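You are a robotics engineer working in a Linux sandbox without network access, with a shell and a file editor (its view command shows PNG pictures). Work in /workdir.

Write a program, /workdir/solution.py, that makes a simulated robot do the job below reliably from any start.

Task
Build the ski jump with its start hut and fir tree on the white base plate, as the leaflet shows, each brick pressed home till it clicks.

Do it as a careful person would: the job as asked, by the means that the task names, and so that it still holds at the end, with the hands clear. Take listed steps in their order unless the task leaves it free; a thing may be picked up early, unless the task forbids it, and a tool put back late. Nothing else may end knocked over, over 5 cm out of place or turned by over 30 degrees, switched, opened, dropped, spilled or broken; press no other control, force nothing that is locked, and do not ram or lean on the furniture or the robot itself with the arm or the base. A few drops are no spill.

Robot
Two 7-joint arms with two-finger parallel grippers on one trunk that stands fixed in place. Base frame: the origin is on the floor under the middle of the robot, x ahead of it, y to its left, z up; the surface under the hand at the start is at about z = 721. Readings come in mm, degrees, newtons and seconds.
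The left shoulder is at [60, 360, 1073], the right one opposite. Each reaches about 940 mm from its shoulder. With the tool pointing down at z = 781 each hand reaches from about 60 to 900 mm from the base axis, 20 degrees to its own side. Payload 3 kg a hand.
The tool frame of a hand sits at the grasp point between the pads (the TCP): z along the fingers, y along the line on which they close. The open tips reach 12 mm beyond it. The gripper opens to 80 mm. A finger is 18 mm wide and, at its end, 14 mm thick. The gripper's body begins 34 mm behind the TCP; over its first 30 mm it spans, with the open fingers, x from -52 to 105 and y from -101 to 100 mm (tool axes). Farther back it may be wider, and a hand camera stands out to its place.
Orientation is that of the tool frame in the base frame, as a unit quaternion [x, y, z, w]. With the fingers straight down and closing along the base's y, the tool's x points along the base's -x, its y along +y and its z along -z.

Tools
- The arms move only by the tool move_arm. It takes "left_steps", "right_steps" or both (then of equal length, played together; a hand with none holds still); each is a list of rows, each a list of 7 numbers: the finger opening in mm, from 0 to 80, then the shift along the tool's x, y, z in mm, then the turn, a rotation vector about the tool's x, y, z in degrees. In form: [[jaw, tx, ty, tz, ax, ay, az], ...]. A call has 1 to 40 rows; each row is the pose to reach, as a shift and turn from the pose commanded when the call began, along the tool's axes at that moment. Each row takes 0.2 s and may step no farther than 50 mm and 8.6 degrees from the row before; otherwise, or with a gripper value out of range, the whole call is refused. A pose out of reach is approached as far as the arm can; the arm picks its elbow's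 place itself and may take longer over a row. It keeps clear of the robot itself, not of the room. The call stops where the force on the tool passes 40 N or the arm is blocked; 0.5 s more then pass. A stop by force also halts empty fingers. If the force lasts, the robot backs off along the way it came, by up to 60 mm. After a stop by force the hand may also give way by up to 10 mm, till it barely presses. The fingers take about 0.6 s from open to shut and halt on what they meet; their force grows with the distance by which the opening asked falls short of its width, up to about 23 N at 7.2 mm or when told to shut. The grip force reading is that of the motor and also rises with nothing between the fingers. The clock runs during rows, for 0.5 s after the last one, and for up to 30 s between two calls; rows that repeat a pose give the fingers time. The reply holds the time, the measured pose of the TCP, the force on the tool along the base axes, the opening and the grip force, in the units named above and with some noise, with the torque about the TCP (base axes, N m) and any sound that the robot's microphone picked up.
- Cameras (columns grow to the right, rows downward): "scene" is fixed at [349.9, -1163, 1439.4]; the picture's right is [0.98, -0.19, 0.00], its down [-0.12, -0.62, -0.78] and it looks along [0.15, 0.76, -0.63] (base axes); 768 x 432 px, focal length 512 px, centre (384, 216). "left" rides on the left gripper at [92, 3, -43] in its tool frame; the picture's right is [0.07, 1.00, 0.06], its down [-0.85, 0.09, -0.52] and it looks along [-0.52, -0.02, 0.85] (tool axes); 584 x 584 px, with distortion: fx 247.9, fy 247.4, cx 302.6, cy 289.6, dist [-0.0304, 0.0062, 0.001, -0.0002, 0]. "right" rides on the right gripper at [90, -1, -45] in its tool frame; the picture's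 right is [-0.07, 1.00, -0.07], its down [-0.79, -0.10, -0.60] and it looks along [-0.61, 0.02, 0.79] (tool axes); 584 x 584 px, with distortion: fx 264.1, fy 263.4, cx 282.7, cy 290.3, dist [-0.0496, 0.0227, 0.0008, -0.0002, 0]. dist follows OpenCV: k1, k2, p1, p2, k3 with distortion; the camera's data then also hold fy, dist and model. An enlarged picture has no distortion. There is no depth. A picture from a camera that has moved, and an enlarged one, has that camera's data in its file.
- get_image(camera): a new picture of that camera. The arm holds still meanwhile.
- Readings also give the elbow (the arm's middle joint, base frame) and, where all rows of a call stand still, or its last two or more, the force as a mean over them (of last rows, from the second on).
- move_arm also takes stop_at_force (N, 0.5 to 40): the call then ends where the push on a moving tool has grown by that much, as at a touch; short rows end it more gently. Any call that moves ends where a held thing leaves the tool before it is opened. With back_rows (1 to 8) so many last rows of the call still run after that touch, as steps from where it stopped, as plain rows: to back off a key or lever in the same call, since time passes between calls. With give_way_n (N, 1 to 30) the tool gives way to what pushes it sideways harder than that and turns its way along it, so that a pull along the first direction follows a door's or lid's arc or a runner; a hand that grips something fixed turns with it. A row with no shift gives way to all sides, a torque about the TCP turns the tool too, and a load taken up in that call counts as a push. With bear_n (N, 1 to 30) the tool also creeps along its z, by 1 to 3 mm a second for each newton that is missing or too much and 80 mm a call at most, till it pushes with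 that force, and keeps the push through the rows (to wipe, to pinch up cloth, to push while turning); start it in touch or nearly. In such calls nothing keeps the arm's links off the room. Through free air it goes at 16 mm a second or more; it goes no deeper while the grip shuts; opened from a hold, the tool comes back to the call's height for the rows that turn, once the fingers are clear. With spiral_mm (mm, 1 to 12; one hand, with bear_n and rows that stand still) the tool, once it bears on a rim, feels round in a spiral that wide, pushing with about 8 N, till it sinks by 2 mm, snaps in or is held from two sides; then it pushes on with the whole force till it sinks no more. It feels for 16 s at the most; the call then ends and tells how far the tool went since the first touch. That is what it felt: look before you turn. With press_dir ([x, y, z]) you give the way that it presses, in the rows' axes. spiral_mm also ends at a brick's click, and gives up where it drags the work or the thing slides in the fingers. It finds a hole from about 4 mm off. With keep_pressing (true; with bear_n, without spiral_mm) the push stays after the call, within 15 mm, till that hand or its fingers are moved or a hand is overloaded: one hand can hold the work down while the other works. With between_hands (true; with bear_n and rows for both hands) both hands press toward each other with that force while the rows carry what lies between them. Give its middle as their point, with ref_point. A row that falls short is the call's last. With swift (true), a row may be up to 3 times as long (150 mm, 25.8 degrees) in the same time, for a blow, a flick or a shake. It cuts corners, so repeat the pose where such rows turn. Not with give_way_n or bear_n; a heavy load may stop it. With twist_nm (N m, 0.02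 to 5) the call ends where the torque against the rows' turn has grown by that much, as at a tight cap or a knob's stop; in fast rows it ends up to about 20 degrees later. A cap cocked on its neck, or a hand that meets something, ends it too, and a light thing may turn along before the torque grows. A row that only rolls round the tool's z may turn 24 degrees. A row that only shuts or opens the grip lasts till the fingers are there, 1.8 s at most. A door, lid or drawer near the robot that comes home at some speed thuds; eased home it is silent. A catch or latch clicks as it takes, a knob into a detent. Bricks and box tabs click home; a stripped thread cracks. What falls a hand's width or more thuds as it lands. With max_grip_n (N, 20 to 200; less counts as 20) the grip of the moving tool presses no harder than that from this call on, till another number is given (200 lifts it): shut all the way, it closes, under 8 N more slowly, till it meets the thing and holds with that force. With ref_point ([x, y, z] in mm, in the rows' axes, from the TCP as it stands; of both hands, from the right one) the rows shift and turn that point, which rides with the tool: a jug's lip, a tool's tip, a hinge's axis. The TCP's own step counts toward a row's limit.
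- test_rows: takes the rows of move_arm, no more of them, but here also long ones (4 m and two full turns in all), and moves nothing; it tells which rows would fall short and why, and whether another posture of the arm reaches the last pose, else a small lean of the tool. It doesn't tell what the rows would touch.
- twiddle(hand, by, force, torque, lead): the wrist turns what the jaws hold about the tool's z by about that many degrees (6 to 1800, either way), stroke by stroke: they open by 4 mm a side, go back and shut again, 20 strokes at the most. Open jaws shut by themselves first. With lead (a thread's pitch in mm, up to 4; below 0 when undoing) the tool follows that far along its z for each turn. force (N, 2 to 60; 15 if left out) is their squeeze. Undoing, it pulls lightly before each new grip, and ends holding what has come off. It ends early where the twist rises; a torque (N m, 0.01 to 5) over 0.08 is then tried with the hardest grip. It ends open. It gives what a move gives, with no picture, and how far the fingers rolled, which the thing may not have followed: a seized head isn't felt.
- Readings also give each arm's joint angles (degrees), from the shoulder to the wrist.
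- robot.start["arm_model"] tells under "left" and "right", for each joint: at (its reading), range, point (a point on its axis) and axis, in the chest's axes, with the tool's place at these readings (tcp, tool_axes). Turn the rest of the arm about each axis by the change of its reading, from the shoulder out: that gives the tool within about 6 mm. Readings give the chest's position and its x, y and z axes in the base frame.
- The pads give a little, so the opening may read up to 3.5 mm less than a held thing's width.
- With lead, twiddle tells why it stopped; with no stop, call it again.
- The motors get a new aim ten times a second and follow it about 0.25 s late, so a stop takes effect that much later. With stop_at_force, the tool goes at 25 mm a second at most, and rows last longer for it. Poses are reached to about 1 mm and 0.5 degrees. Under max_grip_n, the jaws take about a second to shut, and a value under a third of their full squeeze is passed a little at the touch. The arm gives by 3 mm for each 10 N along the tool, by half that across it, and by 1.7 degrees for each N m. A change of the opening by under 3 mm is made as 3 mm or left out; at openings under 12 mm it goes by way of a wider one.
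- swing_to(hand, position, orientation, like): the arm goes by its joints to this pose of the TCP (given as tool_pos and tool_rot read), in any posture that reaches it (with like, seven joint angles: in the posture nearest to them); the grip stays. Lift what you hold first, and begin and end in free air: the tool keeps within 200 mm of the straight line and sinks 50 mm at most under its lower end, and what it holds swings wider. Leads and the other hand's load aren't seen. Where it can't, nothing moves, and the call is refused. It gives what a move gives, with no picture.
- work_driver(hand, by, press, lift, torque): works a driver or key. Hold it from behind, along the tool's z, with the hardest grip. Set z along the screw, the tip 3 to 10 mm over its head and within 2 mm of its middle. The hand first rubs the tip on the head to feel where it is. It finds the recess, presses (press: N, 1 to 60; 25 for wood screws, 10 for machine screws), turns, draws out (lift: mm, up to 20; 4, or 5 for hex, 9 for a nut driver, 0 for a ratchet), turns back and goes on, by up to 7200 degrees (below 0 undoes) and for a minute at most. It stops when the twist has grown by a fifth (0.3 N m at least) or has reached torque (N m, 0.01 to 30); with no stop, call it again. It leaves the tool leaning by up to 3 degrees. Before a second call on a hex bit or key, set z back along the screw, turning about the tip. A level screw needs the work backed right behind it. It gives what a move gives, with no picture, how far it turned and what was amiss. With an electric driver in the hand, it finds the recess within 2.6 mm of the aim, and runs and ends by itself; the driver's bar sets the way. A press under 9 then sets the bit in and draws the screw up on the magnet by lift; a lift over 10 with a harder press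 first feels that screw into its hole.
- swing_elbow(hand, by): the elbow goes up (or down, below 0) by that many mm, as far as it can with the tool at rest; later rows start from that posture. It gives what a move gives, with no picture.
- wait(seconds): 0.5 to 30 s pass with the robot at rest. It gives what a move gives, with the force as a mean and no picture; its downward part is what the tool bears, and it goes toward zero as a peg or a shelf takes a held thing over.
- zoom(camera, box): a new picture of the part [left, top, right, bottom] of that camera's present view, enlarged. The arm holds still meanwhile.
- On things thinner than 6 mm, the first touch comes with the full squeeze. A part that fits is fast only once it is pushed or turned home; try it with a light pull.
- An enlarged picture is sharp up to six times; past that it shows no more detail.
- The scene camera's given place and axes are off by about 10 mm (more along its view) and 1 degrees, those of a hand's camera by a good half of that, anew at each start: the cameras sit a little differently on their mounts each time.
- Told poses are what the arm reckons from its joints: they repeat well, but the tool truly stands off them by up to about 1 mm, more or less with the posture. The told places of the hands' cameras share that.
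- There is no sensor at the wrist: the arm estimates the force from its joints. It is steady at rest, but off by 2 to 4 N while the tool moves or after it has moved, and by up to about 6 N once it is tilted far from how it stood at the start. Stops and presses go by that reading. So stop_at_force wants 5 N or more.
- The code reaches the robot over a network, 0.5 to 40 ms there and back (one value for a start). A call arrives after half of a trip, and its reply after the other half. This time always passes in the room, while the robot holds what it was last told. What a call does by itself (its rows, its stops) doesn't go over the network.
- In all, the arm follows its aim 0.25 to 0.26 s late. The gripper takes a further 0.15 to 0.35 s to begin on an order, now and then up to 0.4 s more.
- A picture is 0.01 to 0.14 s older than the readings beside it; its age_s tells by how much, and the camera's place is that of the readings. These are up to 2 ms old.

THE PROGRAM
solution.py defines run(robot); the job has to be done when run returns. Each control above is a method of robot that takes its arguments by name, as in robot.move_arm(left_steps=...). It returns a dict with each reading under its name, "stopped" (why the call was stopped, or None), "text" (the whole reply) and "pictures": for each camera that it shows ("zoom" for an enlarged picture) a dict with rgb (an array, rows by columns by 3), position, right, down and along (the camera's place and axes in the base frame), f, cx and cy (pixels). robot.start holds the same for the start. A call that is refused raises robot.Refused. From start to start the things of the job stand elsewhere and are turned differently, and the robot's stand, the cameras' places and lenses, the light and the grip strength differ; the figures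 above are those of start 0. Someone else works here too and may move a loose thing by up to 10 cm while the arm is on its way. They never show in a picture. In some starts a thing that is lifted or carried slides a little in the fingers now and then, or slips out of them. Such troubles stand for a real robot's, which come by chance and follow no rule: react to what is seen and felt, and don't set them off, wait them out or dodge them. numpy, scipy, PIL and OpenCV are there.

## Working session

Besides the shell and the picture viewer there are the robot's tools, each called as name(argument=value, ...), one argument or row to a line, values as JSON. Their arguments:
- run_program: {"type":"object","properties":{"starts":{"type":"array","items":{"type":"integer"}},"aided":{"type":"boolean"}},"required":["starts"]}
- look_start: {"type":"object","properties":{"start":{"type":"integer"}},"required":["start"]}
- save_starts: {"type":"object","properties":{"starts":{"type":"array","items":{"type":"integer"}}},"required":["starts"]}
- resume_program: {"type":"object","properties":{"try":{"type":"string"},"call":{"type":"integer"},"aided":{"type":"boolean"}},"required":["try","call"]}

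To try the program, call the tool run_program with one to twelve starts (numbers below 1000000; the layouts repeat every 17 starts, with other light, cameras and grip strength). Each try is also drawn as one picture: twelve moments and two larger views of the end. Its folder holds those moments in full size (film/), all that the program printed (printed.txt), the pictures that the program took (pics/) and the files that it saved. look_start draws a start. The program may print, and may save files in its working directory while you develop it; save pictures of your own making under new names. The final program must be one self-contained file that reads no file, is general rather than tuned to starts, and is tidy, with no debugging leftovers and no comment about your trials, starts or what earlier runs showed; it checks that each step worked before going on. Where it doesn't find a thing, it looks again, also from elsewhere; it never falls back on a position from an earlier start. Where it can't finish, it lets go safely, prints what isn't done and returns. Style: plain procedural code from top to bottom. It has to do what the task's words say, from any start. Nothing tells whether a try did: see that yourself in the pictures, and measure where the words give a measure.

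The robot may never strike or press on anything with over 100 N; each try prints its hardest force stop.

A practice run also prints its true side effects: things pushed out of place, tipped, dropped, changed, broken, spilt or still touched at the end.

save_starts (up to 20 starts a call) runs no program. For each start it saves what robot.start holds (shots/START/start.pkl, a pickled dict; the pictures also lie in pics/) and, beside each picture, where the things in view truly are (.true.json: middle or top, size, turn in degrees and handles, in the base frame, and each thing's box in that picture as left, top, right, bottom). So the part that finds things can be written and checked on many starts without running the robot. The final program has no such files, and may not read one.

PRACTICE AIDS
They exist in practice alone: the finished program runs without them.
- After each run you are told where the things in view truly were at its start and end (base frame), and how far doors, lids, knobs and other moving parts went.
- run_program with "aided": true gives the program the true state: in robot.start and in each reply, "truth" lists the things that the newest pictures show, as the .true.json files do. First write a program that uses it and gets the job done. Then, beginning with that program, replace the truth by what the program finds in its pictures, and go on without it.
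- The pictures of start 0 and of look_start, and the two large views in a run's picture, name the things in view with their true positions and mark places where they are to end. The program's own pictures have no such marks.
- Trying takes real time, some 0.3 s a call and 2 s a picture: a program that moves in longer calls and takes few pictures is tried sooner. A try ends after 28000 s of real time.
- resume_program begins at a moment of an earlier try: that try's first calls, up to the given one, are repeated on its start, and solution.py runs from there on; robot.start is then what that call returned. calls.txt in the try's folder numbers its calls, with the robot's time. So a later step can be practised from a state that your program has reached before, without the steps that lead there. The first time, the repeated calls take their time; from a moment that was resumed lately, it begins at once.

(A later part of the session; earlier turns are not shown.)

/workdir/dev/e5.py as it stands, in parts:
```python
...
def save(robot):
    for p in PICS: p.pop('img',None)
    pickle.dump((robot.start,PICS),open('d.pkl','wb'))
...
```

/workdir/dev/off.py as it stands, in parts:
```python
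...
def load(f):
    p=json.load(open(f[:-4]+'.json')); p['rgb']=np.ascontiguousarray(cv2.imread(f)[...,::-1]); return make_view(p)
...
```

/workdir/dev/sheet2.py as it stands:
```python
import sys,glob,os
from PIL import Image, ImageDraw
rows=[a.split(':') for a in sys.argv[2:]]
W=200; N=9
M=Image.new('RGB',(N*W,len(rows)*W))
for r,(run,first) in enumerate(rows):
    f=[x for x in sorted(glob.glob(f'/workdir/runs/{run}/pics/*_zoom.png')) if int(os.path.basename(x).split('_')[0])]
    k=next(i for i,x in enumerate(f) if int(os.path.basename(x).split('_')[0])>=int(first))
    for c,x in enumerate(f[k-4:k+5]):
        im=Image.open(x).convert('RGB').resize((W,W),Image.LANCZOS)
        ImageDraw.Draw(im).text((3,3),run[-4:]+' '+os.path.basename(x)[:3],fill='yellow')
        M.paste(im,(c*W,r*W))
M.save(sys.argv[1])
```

View /workdir/runs/049_start2005/film.png

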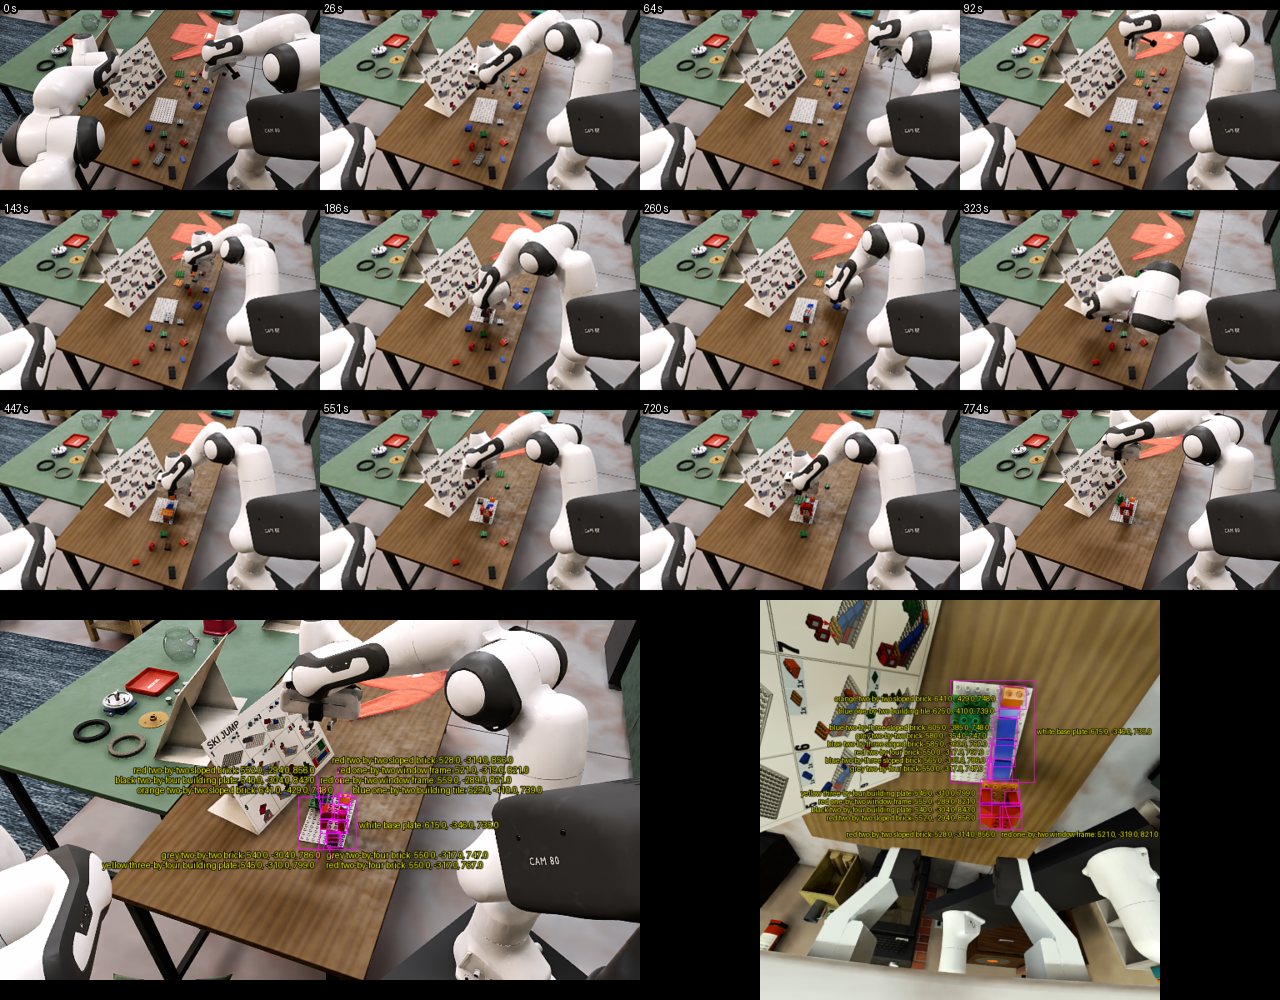

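```bash
cd /workdir && sed -n 1230,1621p solution.py
```

```text
        if fits[-1][1] > 0.65:
            break
    T, score = best_of(fits)
    if held["kind"] == "tile" and apart(T, last) < 3.5:
        T, score, _ = fit([view], parts, last, ANY, (2, 1.2, 0.8, 0.5, 0.4), trust=1)
    if score > 0.4:
        held["T"] = inv(view["tool"]) @ T
    return score > 0.4


def free_spots(job, piece, near, shunned=()):
    """Open places for the piece, among the things that were seen on the table; the best first."""
    spots = square(np.r_[job["plate"][:2, 3], job["table"]], 500, 15).reshape(-1, 3)
    spots = spots[abs(norm(spots[:, :2] - SHOULDER[:2], axis=1) - 550) < 190]
    inside = np.array([cv2.pointPolygonTest(job["ground"], (spot[0], spot[1]), True) for spot in spots])
    spots, inside = spots[inside > 15], inside[inside > 15]
    room = sum(skyline(spots, obstacles(job), margin) < 0 for margin in range(20, 75, 5))
    merit, best = room + np.minimum(inside, 50) / 50 - norm(spots - near, axis=1) / 150, []
    if piece["fallen"]:
        merit += sum(skyline(spots, fixtures(job), margin) < 0 for margin in range(60, 180, 15))
    merit -= sum(30 * (norm((spots - place)[:, :2], axis=1) < 190) for place in shunned)
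    for k in np.argsort(-merit):
        if room[k] and len(best) < 30 and all(norm(spots[k] - other) > 35 for other in best):
            best.append(spots[k])
    return best


def way_to_put(job, spots, release, points, grips):
    """Where the hand can take that pose, if possible so that the piece can then be had in one of the grips."""
    held, best = job["held"], None
    for spot in spots:
        choices = [best] if best else []
        for yaw in range(0, 360, 30):
            T = level(*spot, yaw) @ release
            at = level(*(T @ held["T"])[:2, 3], spot[2], heading((T @ held["T"])[:, 0]))
            if strain_of(T) < 0.8 and clearance(points, T, obstacles(job), 6) > 3:
                cost = min([grasp["cost"] for grasp in direct_grasps(job, held, at, grips)] + [9])
                cost += 10 * max(0, unit(SHOULDER - spot)[:2] @ T[:2, 2]) + 8 * (not forearm_clear(T, obstacles(job)))
                choices.append(dict(T=T, at=at, cost=cost + abs(twist_of(T) - twist_of(job["tool"])) / 500))
        best = next((way for way in cheapest(choices) if way is best or can_reach(job, way["T"])), None)
        if best and best["cost"] < min([grip[0] for grip in grips] + [9]) + 1:
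            break
    return best


def put_down(job, grips=(), shunned=()):
    """Sets the held piece on an open place, as upright as there is room for."""
    held = job["held"]
    for _ in range(3):
        points, planned = hand_points(job, job["reply"]["right_opening"] + 10, held), held["T"]
        spots = free_spots(job, held, job["tool"][:3, 3], shunned)[:10]
        ways = (way_to_put(job, spots, release_pose(job, held, most)[0], points, grips) for most in (90, 52, 44, 30, 5))
        best = next(filter(None, ways), None)
        if not best or not travel(job, raised(best["T"], 52)):
            return
        T, at = best["T"], best["at"]
        find_in_hand(job)
        view = look(job, at[:3, 3] + 75 * circle(8))
        view["screens"].append((SHAPES[held["kind"]], view["tool"] @ held["T"]))
        scan(job, view, at[:3, 3], 60)
        if apart(planned, held["T"]) < 5 and clearance(points, T, obstacles(job), 3) > 0:
            move(job, [raised(T, height) for height in (8, 6, 4, 2.5, 1.5, 0.5)], stride=5, stop_at_force=6)
            if job["held"]:
                let_go(job, job["aim"])
                job["trail"].append((held["kind"], at[:3, 3]))
                if (T @ held["T"])[2, 2] > 0.96:
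                    job["loose"].append(dict(held, T=at, fallen=False))
            return


def way_to_drag(job, piece):
    """A pose of the shut fingers on the piece's top, and the stages of a free way toward an open place; or None."""
    body, hand, others = shell(piece, 0), hand_points(job, 0), obstacles(job, piece)
    top = np.r_[middle_of(piece)[:2], body[:, 2].max()]
    inward = unit((SHOULDER - top) * [1, 1, 0]) * max(0, SHAPES[piece["kind"]]["size"][1] / 2 - np.ptp(body[:, 2]) - 3)
    touches = [hand_pose(top + inward, side, tilt) @ level(9 * np.sign(tilt), 0, -TIP)
               for tilt in TILTS for side in range(0, 360, 15)]
    touches = sorted((T for T in touches if strain_of(T) < 1), key=strain_of)
    for spot in free_spots(job, piece, top):
        stages = [level(*far * unit(spot[:2] - top[:2])) for far in range(0, 51, 10)]
        if skyline(np.vstack([apply(stage, body) for stage in stages[1:]]), others, 2).max() < 0:
            for T in touches:
                way = [stage @ T for stage in stages]
                if all(clearance(hand, at, others, 3) > 8 and forearm_clear(at, others) for at in way):
                    if can_reach(job, T):
                        return T, stages
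    return None


def drag(job, piece, T, stages):
    """Draws the piece over the table, with the shut fingers resting on it."""
    if travel(job, raised(T, 45), 80) and look_closely(job, piece):
        move(job, [job["aim"]], 0)
        move(job, [raised(T, 5), raised(T, -7)], stride=3, stop_at_force=6)
        move(job, [stage @ raised(job["tool"], -1.5) for stage in stages], stride=5)
        piece["T"] = level(*miss_of(job, T)[:2]) @ piece["T"]
        move(job, [raised(job["aim"], 45)], stride=15)
        move(job, [job["aim"]], 80)
        look_closely(job, piece)


def fetch(job, step):
    """Gets the step's piece into the hand in a building grip, or does one thing that leads there."""
    pieces = matches(job, *step[:2])
    pieces = [piece for piece in pieces if piece["fallen"]] or pieces
    grips = building_grips(job, step, pieces[0] if pieces[0]["fallen"] else None)
    grasp = best_grasp(job, [grasp for piece in pieces if piece["T"][2, 2] > 0.995
                             for grasp in direct_grasps(job, piece, piece["T"], grips)])
    if grasp:
        return take(job, grasp)
    crowded = pieces[0]["T"] if grips else job["plate"] @ seat_of(step)
    for piece in sorted(job["loose"], key=lambda other: norm((other["T"] - crowded)[:2, 3])):
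        grasp = norm((piece["T"] - crowded)[:2, 3]) < 160 and best_grasp(job, rough_grasps(job, piece))
        if grasp:
            if take(job, grasp):
                wanted = piece is pieces[0] and grips
                put_down(job, grips if wanted else (), () if wanted else [crowded[:3, 3]])
            break
        way = piece is pieces[0] and grips and way_to_drag(job, piece)
        if way:
            drag(job, piece, *way)
            break
    return False


# ---------------------------------------------------------------- setting a piece in

def plate_outline(job):
    return apply(job["plate"], lattice([-100, 0, 100], [-68, 0, 68], [10]))


def stud_count(shape):
    """How many studs a piece covers."""
    return round(np.prod(shape["size"][:2]) / PITCH ** 2)


def engage(job, target, clear):
    """Dabs the held piece down from that height till it sinks onto its studs instead of resting on their tops."""
    held = job["held"]
    aim = T = target @ inv(held["T"])
    for limit in (3.6, 3.6, 5.2):
        aim = nudged(aim, -0.5 * miss_of(job, T) * [1, 1, 0, 1, 1, 1])
        move(job, [raised(aim, height) for height in (clear, clear, 4.5, 3.5, 2.2, 0.8)])
        if job["held"] and miss_of(job, T)[2] < limit:
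            return True
        if not job["held"] or not find_in_hand(job):
            return False
        if apart(target, T @ held["T"]) > 1.3:
            off = miss_of(job, target @ inv(held["T"]))
            return norm(off[:2]) < 1.5 and off[2] < 3.6
    return False


def click_due(job):
    return job["clicks"] < job["goal"]


def press(job, T, rest, most):
    """Pushes down toward T, free of side load, till all has clicked or the force is that much over the rest."""
    most = min(most, 35 - rest[2])
    while miss_of(job, T)[2] > (-1.5 if click_due(job) else 2) and not job["reply"]["stopped"]:
        load = job["force"] - rest
        deeper = level(*load[:2] / 8, -min(1.8, (most + 1 - load[2]) / 3)) @ job["aim"]
        if load[2] > most - 1 or job["aim"][2, 3] < T[2, 3] - 13 or not move(job, [deeper]):
            break


def set_in(job, step):
    """Brings the held piece over its studs and presses it on. Tells whether it was left there."""
    shape, held, seat = SHAPES[step[1]], job["held"], seat_of(step)
    gripped, clear = held["T"], 5.4 + seat[2, 3] / 150
    around = apply(seat, circle(4) * (shape["size"] / 2 + 3))
    beside = skyline(around, job["model"], 0) > seat[2, 3] + STUD_H + 1
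    away = -2 * beside @ circle(4)
    for offset in [0 * X, 0 * X, 0 * X, *(0.7 * circle(4))]:
        hover = raised(job["plate"] @ seat @ inv(held["T"]), 28)
        near = norm(miss_of(job, hover) * [1, 1, 0, 0.3, 0.3, 0.3]) < 5
        if not (move(job, [hover], stride=12, hold=2) if near else travel(job, hover)):
            return False
        view = look(job, np.vstack([plate_outline(job), apply(job["plate"], around)]))
        plate = locate_model(job, view, [(shape, view["tool"] @ held["T"])])
        if plate is None:
            if find_model(job) and job["held"]:
                continue
            return False
        if not find_in_hand(job):
            return False
        target = plate @ level(*offset) @ seat
        T = target @ inv(held["T"])
        slack = clearance(hand_points(job, job["reply"]["right_opening"] + 2), T, model_parts(job), 0)
        if slack < -2.2 or T[2, 2] > -0.96 or apart(gripped, held["T"]) > 12:
            return False
        shifts = away + 26 * Z, away + 7 * Z, away + clear * Z, away + clear * Z, clear * Z
        way = [target @ level(*shift) @ inv(held["T"]) for shift in shifts]
        arrived = move(job, way, stride=5, hold=2, stop_at_force=9)
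        rest = job["force"]
        if arrived and engage(job, target, clear):
            T, aim = target @ inv(held["T"]), job["aim"]
            job["goal"] = max(job["goal"], job["clicks"] + (miss_of(job, T)[2] > 2))
            # A wide piece is only started here, and pressed home in its middle afterwards.
            most = 4 + 5 * stud_count(shape) if held["width"] < 60 else 7
            press(job, T, rest, min(most, job["reply"]["right_grasp_force"] + 1))
            if miss_of(job, T)[2] < (3.6 if stud_count(shape) > 2 else 2.5) or not click_due(job):
                let_go(job, aim, max(0, 1 - slack - miss_of(job, T)[2]))
                return True
        if not job["held"] or not move(job, [job["tool"], raised(job["tool"], 3)]):
            return False
    return False


def pressing_spots(step):
    """Where the shut fingers can press on a step's piece: for each spot, their poses in the plate's frame."""
    shape, seat = SHAPES[step[1]], seat_of(step)
    if shape["form"] == "tile":
        return [[seat @ hand_pose([0, -shift, FLAT], side, tilt) @ level(9 * np.sign(tilt), 0, -TIP)
                 for shift, tilt in ((0, 30), (2, 16), (2, -16), (4, 0)) for side in (90, 270)]]
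    on_studs = [seat @ hand_pose(shape["studs"].mean(0), side) @ level(shift, 0, -TIP)
                for shift in (0, 3, -3) for side in (0, 90, 180, 270)]
    if shape["form"] != "slope":
        return [on_studs]
    middle = skyline(np.zeros((1, 3)), alone(step[1]), 0)[0] * Z
    return [[seat @ hand_pose(middle + [8.2, 0, TIP], side) for side in (0, 180)], on_studs]


def pressing_pose(job, step, spot):
    """The handiest free pose of the spot, on top of whatever is built over it; None if there is none."""
    hand, choices = hand_points(job, 0), []
    others = [part for part in obstacles(job) if apart(part[1], job["plate"] @ seat_of(step)) > 1]
    for G in spot:
        tips = apply(job["plate"] @ G, hand[hand[:, 2] > TIP - 1])
        covers = skyline(tips, others, 1.5) - tips[:, 2]
        lift = max(0, covers.max())
        T = job["plate"] @ raised(G, lift)
        steady = lift == 0 or np.mean(covers > lift - STUD_H - 1) > 0.45
        if steady and strain_of(T) < 1 and clearance(hand, T, others, 1.5) > -0.1 and forearm_clear(T, others):
            cost = lift + norm((G - spot[0])[:3, 3]) + abs(twist_of(T) - twist_of(job["tool"])) / 90
            choices.append(dict(G=raised(G, lift), cost=cost))
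    return cheapest(choices)[0]["G"] if choices else None


def press_on(job, G, most):
    """Presses with the shut fingers at this pose in the plate's frame. Tells how far over it they ended, or None."""
    for _ in range(3):
        expected = job["plate"] @ G
        if not travel(job, raised(expected, 25), 0):
            break
        if locate_model(job, look(job, np.vstack([plate_outline(job), expected[:3, 3]]))) is None:
            find_model(job)
        elif apart(expected, job["plate"] @ G) < 4:
            T = job["plate"] @ G
            move(job, [raised(T, 22), raised(T, 6)], stride=5, hold=1, stop_at_force=8)
            press(job, T, job["force"], most)
            over = miss_of(job, T)[2]
            move(job, [raised(T, over), raised(T, over + 25)], stride=10)
            return over
    return None


def feel_height(job):
    """Corrects the camera's height on the hand, which views tell poorly, by a light touch on the plate's studs."""
    over = press_on(job, hand_pose([0, 0, FLAT + STUD_H + TIP], 270), 8)
    if over is not None and abs(over) < 3.5:
        job.update(plate=raised(job["plate"], over), table=job["table"] + over,
                   fix=inv(job["mount"]) @ level(z=-over) @ job["mount"] @ job["fix"])


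def press_home(job, steps):
    """Presses on these pieces, the newest first, till no click is due.

    Spots on an overhang come last and get less force, as a press there can lever the deck off its studs.
    """
    footing, pressed = [part for part in job["model"] if part[1][2, 3] == FLAT], []
    spots = [(skyline(spot[0][None, :3, 3], footing, 0)[0] < 0, step, spot)
             for step in reversed(steps) for spot in pressing_spots(step)]
    for overhangs, step, spot in sorted(spots, key=lambda entry: entry[0]):
        G, studs = pressing_pose(job, step, spot), stud_count(SHAPES[step[1]])
        if G is not None and all(norm(G[:3, 3] - place) > 6 for place in pressed):
            pressed.append(G[:3, 3])
            press_on(job, G, 8 + 3 * studs if overhangs else min(10 + 5 * studs, 34))
            if not click_due(job):
                break
    if clearance(hand_points(job, 60), job["aim"], obstacles(job), 3) > 3:
        move(job, [job["aim"]], 60, hold=1)


def seated(job, step):
    """How far the worst corner of the newest piece stands off its seat; None if it isn't seen there."""
    seat = seat_of(step)
    corners = lattice([-0.5, 0.5], [-0.5, 0.5], [0, 1]) * SHAPES[step[1]]["size"]
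    view = look(job, np.vstack([plate_outline(job), apply(job["plate"] @ seat, 1.3 * corners)]))
    plate = locate_model(job, view)
    if plate is None:
        return None
    T, score, _ = best_of(fit([view], alone(step[1]), plate @ raised(seat, rise), ANY, (1.5, 1, 0.6, 0.5),
                              model_parts(job)[:-1]) for rise in (0.3, 3))
    return abs(apply(inv(plate @ seat) @ T, corners) - corners).max() if score > 0.4 else None


def make_fast(job, step):
    """Checks that the newest piece sits in its place, and presses on it and its neighbours till all have clicked."""
    built = STEPS[:len(job["model"]) - 1]
    near = [other for other in built if norm((seat_of(other) - seat_of(step))[:2, 3]) < 50]
    sits, rounds = False, 0
    for twist in (70, -70, 0, 110, -110, 35):
        off = seated(job, step)
        if off is None or off > 6:
            find_model(job)
            place = apply(job["plate"], seat_of(step)[:3, 3])
            face(job, place, easy_side(place) + twist)
            continue
        sits = off < 2.5
        if (sits and rounds > 1) if click_due(job) else (sits or rounds):
            return True
        if rounds == 3:
            break
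        press_home(job, built if rounds else near)
        rounds += 1
    job["trail"].append((step[1], apply(job["plate"], seat_of(step)[:3, 3])))
    return sits or not click_due(job)


def build_step(job, step):
    """Finds the step's piece and builds it in, starting over where something goes wrong."""
    job.update(tried=[], goal=job["clicks"] + 1)
    for attempt in range(24):
        if job["held"]:
            put_down(job)
        if job["held"]:
            ease_arm(job, 15)
            continue
        if missing(job, [step[1]]):
            find_model(job)
            search(job, [step[1]], 16)
        if not matches(job, *step[:2]):
            return False
        ease_arm(job, 55 if attempt < 3 else 25)
        if fetch(job, step) and set_in(job, step):
            job["model"].append((SHAPES[step[1]], seat_of(step)))
            if make_fast(job, step):
                return True
            job["model"].pop()
    return False


def build(job):
    left = measured(job["reply"], "left")
    park = [raised(left, max(0, SHOULDER[2] - left[2, 3])), hand_pose([400, -SHOULDER[1], SHOULDER[2]], 180)]
    job["robot"].move_arm(left_steps=rows_for(left, park, 80, 45))

    if not any(find_plate(job) and find_leaflet(job) and calibrate(job) and find_leaflet(job) for _ in range(3)):
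        print("The base plate or the leaflet wasn't found.")
        return
    feel_height(job)
    search(job, KINDS, 24)
    learn_hues(job)
    seen = [piece["T"][:3, 3] for piece in job["loose"]] + [*plate_outline(job), job["easel"][0][1][:3, 3]]
    job["ground"] = cv2.convexHull(np.float32(seen)[:, :2].copy())

    for step in STEPS:
        if not build_step(job, step):
            return
    job["goal"] = len(STEPS)
    for _ in range(2):
        if click_due(job):
            press_home(job, STEPS)


def run(robot):
    start = robot.start
    job = dict(robot=robot, reply=start, tool=measured(start), aim=measured(start), jaw=80, held=None,
               clicks=0, goal=1, lens=start["pictures"]["right"], fix=np.eye(4), table=ROUGH_TABLE,
               model=[], easel=[], loose=[], trail=[], tried=[])
    job["mount"] = inv(job["tool"]) @ told_camera(job["lens"])
    job["hues"] = {step[:2]: HUES.get(step[0]) for step in STEPS}
    try:
        build(job)
    except robot.Refused as refusal:
        print("A call was refused:", refusal)

    if job["held"]:
        put_down(job)
    if job["held"]:
        move(job, [raised(job["tool"], job["table"] - job["tool"][2, 3])], stride=5, stop_at_force=6)
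        let_go(job, job["aim"])
    if not move(job, [raised(job["tool"], max(0, job["table"] + 300 - job["tool"][2, 3]))], hold=2):
        ease_arm(job, 0)
    if parts_left(job):
        print("Not built in:", ", ".join(" ".join(part) for part in parts_left(job)))
    elif click_due(job):
        print("All pieces are in place, but not every one was heard to click home.")
    else:
        print("The ski jump, the start hut and the fir tree are built.")
```

```bash
cd /workdir && cat > /tmp/tilts.py <<'E'
import glob,json,sys,os,pickle
import numpy as np
from scipy.spatial.transform import Rotation as R
for r in sorted(glob.glob('runs/%s_start*'%sys.argv[1])):
    c=json.load(open(r+'/pics/000_right.json'))
    A0=np.c_[c['right'],c['down'],c['along']]
    T0=np.diag([-1,1,-1.])
    M=T0.T@A0
    out=[]
    for f in sorted(glob.glob(r+'/pics/*_zoom.json')):
        c=json.load(open(f)); A=np.c_[c['right'],c['down'],c['along']]
        T=A@M.T
        out.append((os.path.basename(f)[:3],np.degrees(np.arcsin(T[2,0])),c['position'][2]))
    s=[f"{n}:{t:.0f}" for n,t,z in out if (abs(abs(t)-5)<0.9 or abs(abs(t)-10)<0.9)]
    print(r[-4:],len(out),' '.join(s))
E
python /tmp/tilts.py 049; echo; python /tmp/tilts.py 048 | head -4; grep -n "def face" -A22 solution.py; grep -n "def search" -A45 solution.py
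```

```text
2000 117 415:10
2001 127 
2002 113 
2003 116 
2004 112 
2005 148 296:10 304:-5 307:-5 309:-5 433:10 441:-5 443:-5 446:-5
2006 108 475:10
2007 126 
2008 118 069:10
2009 128 111:10 417:10
2010 135 
2011 116 

1012 129 
1013 113 
1014 120 070:10
1015 113 
694:def face(job, target, side, tilt=0, across=0, far=215):
695-    """Takes the camera to where it looks down at the target from the heading `side`."""
696-    T = hand_pose([0, 0, 0], side, tilt)
697-    T[:3, 3] = target - apply(T @ job["mount"] @ job["fix"], [across, -0.21 * far, far])
698-    rise = 20 - clearance(hand_points(job, 80, job["held"]), T, obstacles(job), 20)
699-    travel(job, raised(T, max(0, rise)), None if job["held"] else 80)
700-
701-
702-def look(job, points=None, margin=2):
703-    """An undistorted picture from the hand, enlarged on the points."""
704-    size = job["lens"]["rgb"].shape[0]
705-    middle, half = np.full(2, size / 2), size / 2
706-    if points is not None:
707-        uv = np.clip(pixels(dict(job["lens"], cam=job["tool"] @ job["mount"] @ job["fix"]), points), 0, size)
708-        half = np.clip(0.52 * np.ptp(uv, axis=0).max(), size / 12, size / 2)
709-        middle = np.clip((uv.min(0) + uv.max(0)) / 2, half, size - half)
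710-    frame = np.clip(np.r_[middle - half, middle + half], 0, size).round().tolist()
711-    reply = job["robot"].zoom(camera="right", box=frame)
712-    listen(job, reply)
713-    view = make_view(reply["pictures"]["zoom"])
714-    view["tool"] = view["told"] @ inv(job["mount"])
715-    view["screens"] = [(hand_shape(job["reply"]["right_opening"] + 2, margin), view["tool"])]
716-    view["cam"] = view["told"] @ job["fix"]
978:def search(job, kinds, views):
979-    """Looks down on the table, from the likely places outward, till no piece of these kinds is missing."""
980-    grid = square(np.r_[job["plate"][:2, 3], job["table"]], 800, 20)
981-    spots = grid.reshape(-1, 3)
982-    unseen = 1.0 * (abs(norm(spots[:, :2] - SHOULDER[:2], axis=1) - 590) < 380) * (spots[:, 0] > 150)
983-    unseen[skyline(spots, job["easel"], 0) > 0] = 0
984-    last = [(200, place) for kind, place in job["trail"] if kind in kinds][-1:]
985-    for count in range(views):
986-        if not missing(job, kinds):
987-            return
988-        places = [job["plate"][:3, 3], *(piece["T"][:3, 3] for piece in job["loose"]), *(at for _, at in job["trail"])]
989-        likely = unseen * sum(odds * np.exp(-(norm((spots - place)[:, :2], axis=1) / 130) ** 2)
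990-                              for odds, place in last + [(1, place) for place in places])
991-        spot = spots[ndimage.uniform_filter(likely.reshape(grid.shape[:2]), 11).argmax()]
992-        out = (spot - SHOULDER) * [1, 1, 0]
993-        stand = SHOULDER * [1, 1, 0] + unit(out) * np.clip(norm(out) - 50, 320, 740) + Z * (job["table"] + 320)
994-        travel(job, hand_pose(stand, easy_side(spot) - 45 + 25 * (count % 3)), 80)
995-        view = look(job, spot + 175 * circle(8))
996-        scan(job, view, spot, 170)
997-        for at in spot + 90 * circle(4):
998-            if missing(job, kinds) and (count > 9 or len(kinds) == 1):
999-                scan(job, look(job, at + 110 * circle(8)), at, 100)
1000-        for part in missing(job, kinds) if len(kinds) == 1 else ():
1001-            if not (count == 0 and last and examine(job, last[0][1], part)):
1002-                find_fallen(job, spot, part)
1003-        covered = framed(view, pixels(view, spots[:, None] + 45 * circle(4) + 15 * Z)).all(1)
1004-        unseen[covered & (abs(spots - spot).max(1) < (140 if len(kinds) == 1 else 190))] *= 0.03
1005-        unseen[abs(spots - spot).max(1) < 110] *= 0.5
1006-
1007-
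1008-def locate_model(job, view, screens=()):
1009-    """The pose of the plate, with what is built on it, as this view shows it; None if it isn't there."""
1010-    guesses = [fit([view], job["model"], job["plate"], (0, 1, 2, 5), reaches, screens)[0]
1011-               for reaches in ((2, 1.2, 0.8), (6, 4, 3, 2, 1.2, 0.8))]
1012-    T, score, n = best_of(fit([view], job["model"], guess, ANY, (0.8, 0.5, 0.4), screens) for guess in guesses)
1013-    one_stud_off = [fit([view], job["model"], T @ level(*by), UPRIGHT, [0.4], screens) for by in PITCH * circle(4)]
1014-    lead = n * (score - 0.25) - max(count * (share - 0.25) for _, share, count in one_stud_off)
1015-    if score < 0.42 or lead < -5:
1016-        return None
1017-    job["plate"] = level(*T[:3, 3], heading(T[:, 0]))
1018-    return T
1019-
1020-
1021-def find_model(job):
1022-    """Looks for the plate from higher up, as it may have been moved; False if it isn't found."""
1023-    last = job["plate"]
```

```bash
cd /workdir && cat > /tmp/mont2.py <<'E'
import glob,sys
from PIL import Image, ImageDraw
runs=sorted(glob.glob('runs/%s_start*'%sys.argv[1]))
W=Image.new('RGB',(4*480,3*400))
for i,r in enumerate(runs):
    f=sorted(glob.glob(r+'/film/11_*.png'))[-1]
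    im=Image.open(f).convert('RGB').crop((200,90,440,290)).resize((480,400),Image.LANCZOS)
    ImageDraw.Draw(im).text((5,5),r.split('_')[-1],fill=(255,0,255))
    W.paste(im,((i%4)*480,(i//4)*400))
W.save('/tmp/m2.png')
E
python /tmp/mont2.py 049
```

```text
(no output)
```

View /tmp/m2.png

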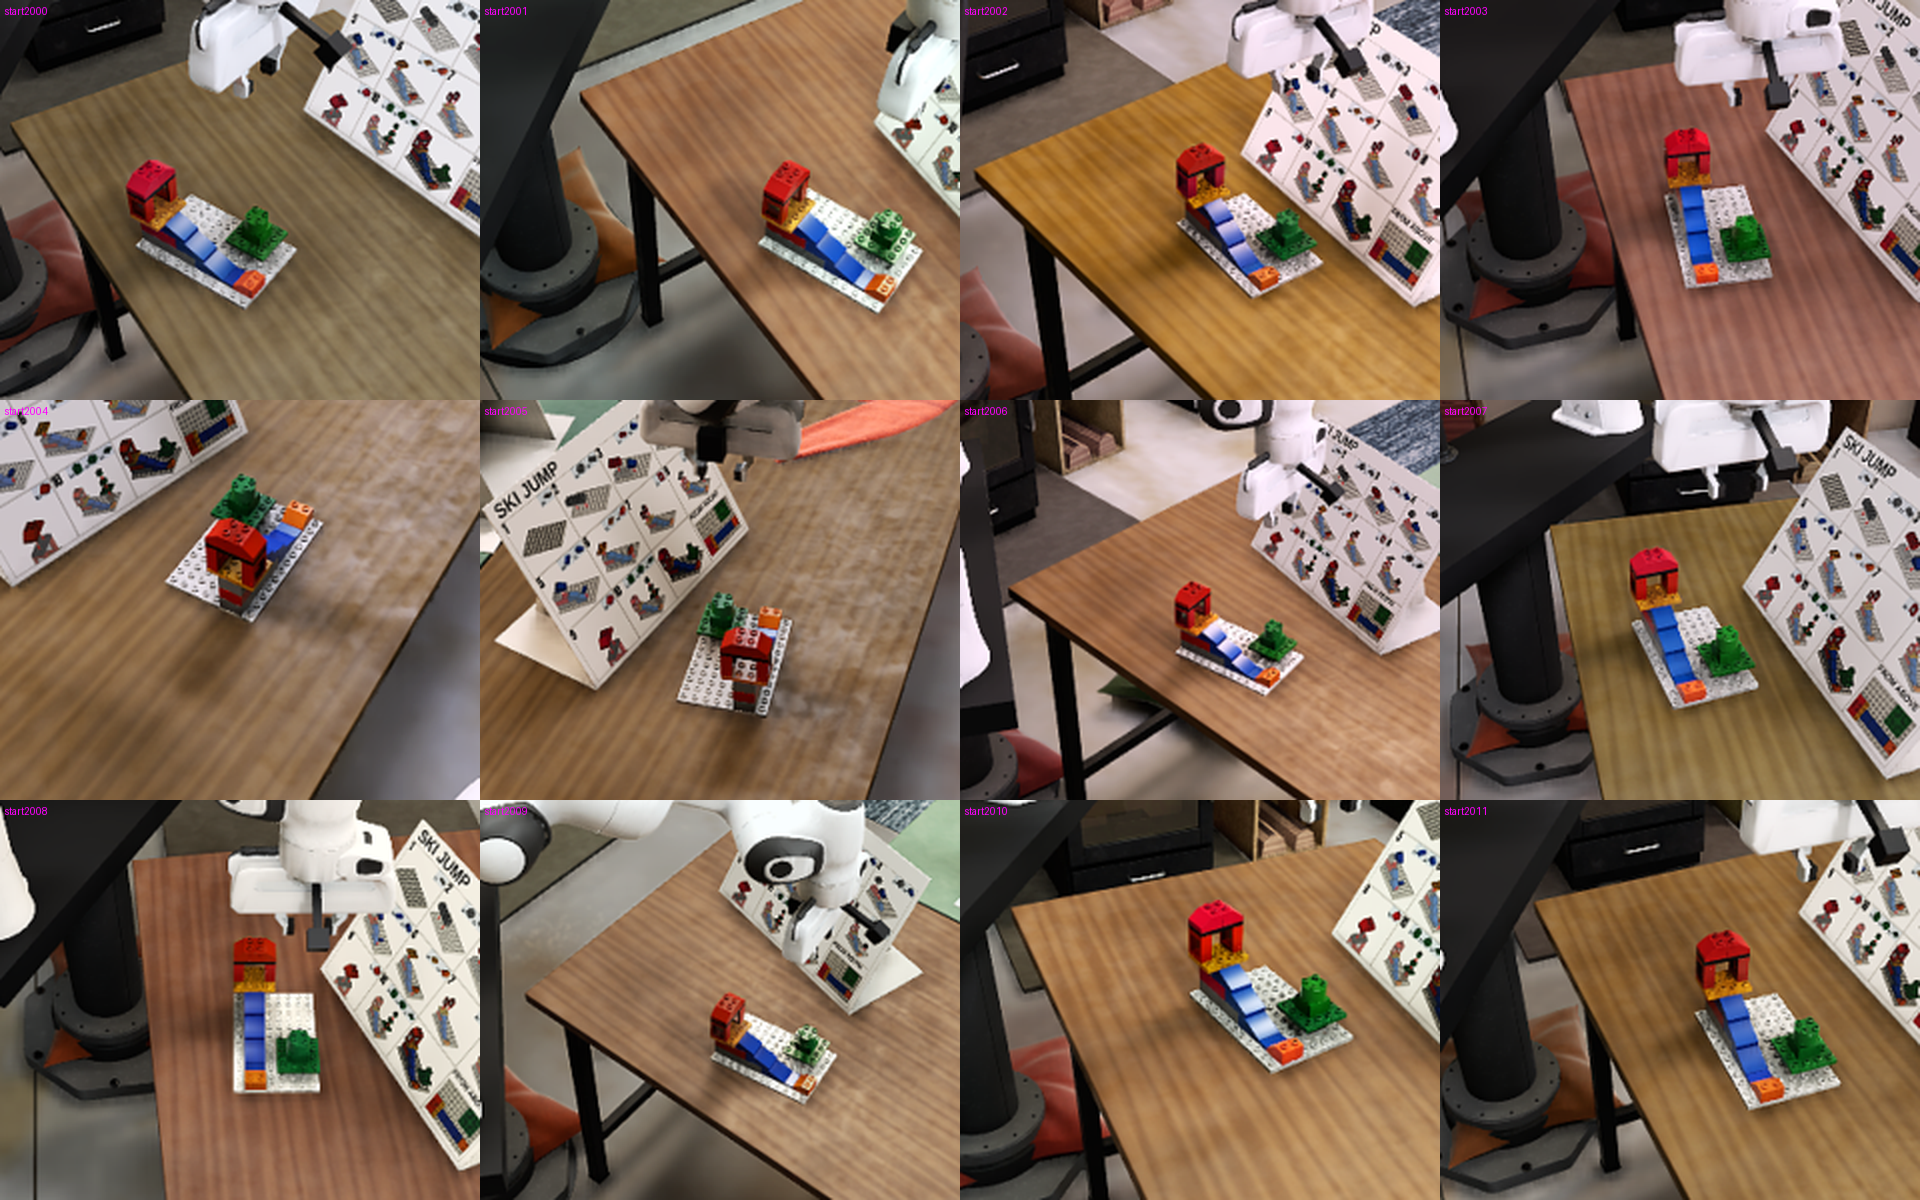

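```bash
cd /workdir && python dev/sheet2.py /tmp/s.png 049_start2000:415 049_start2005:296 049_start2005:433 049_start2006:475 049_start2008:069 049_start2009:111 049_start2009:417; cmp solution.py runs/049_start2000/solution.py && echo same; grep -nE "open\(|pickle|truth|#D|imwrite|\.save\(" solution.py
```

```text
same
```

View /tmp/s.png

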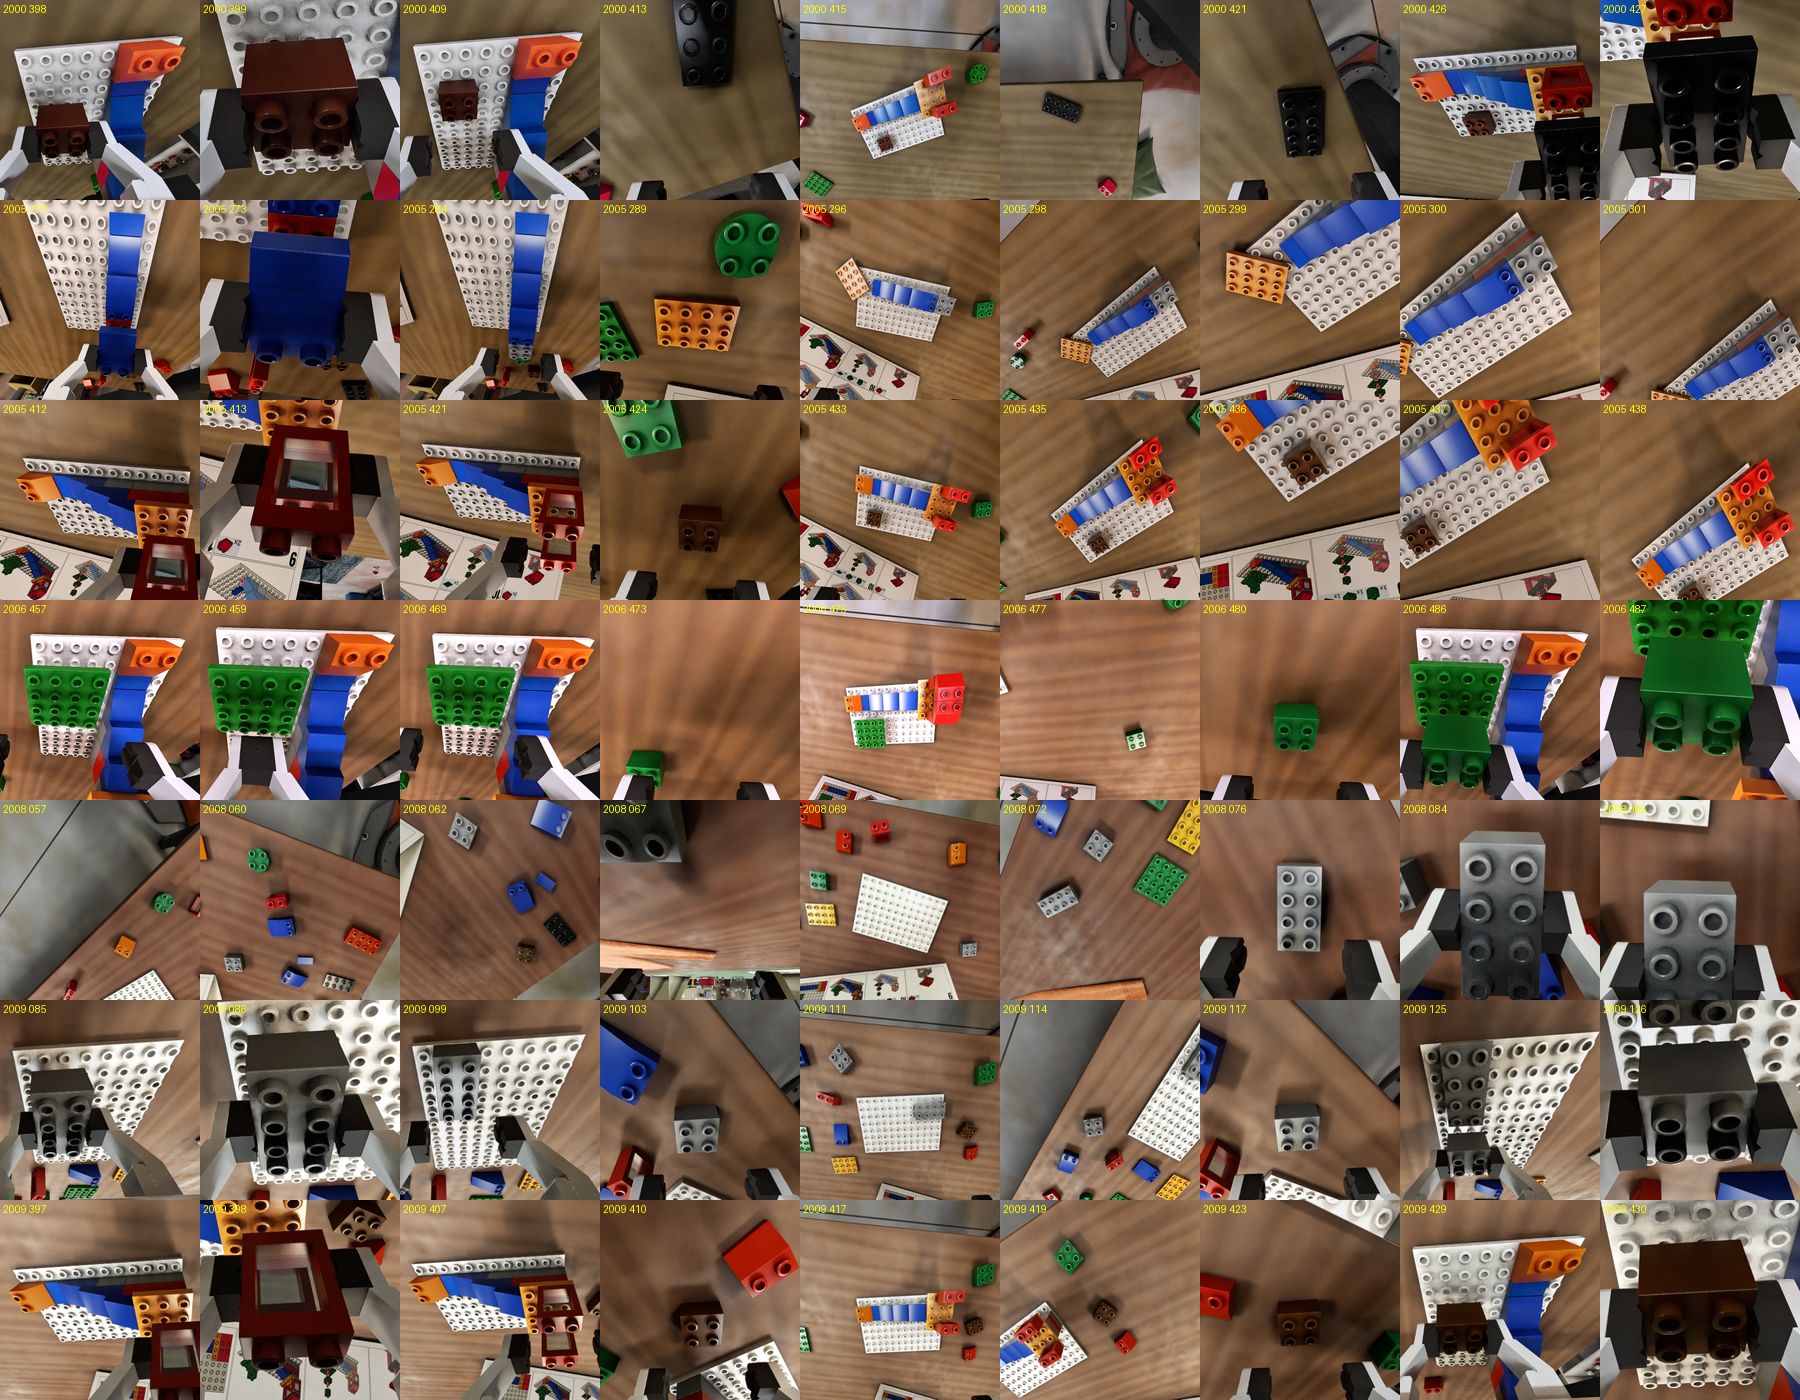

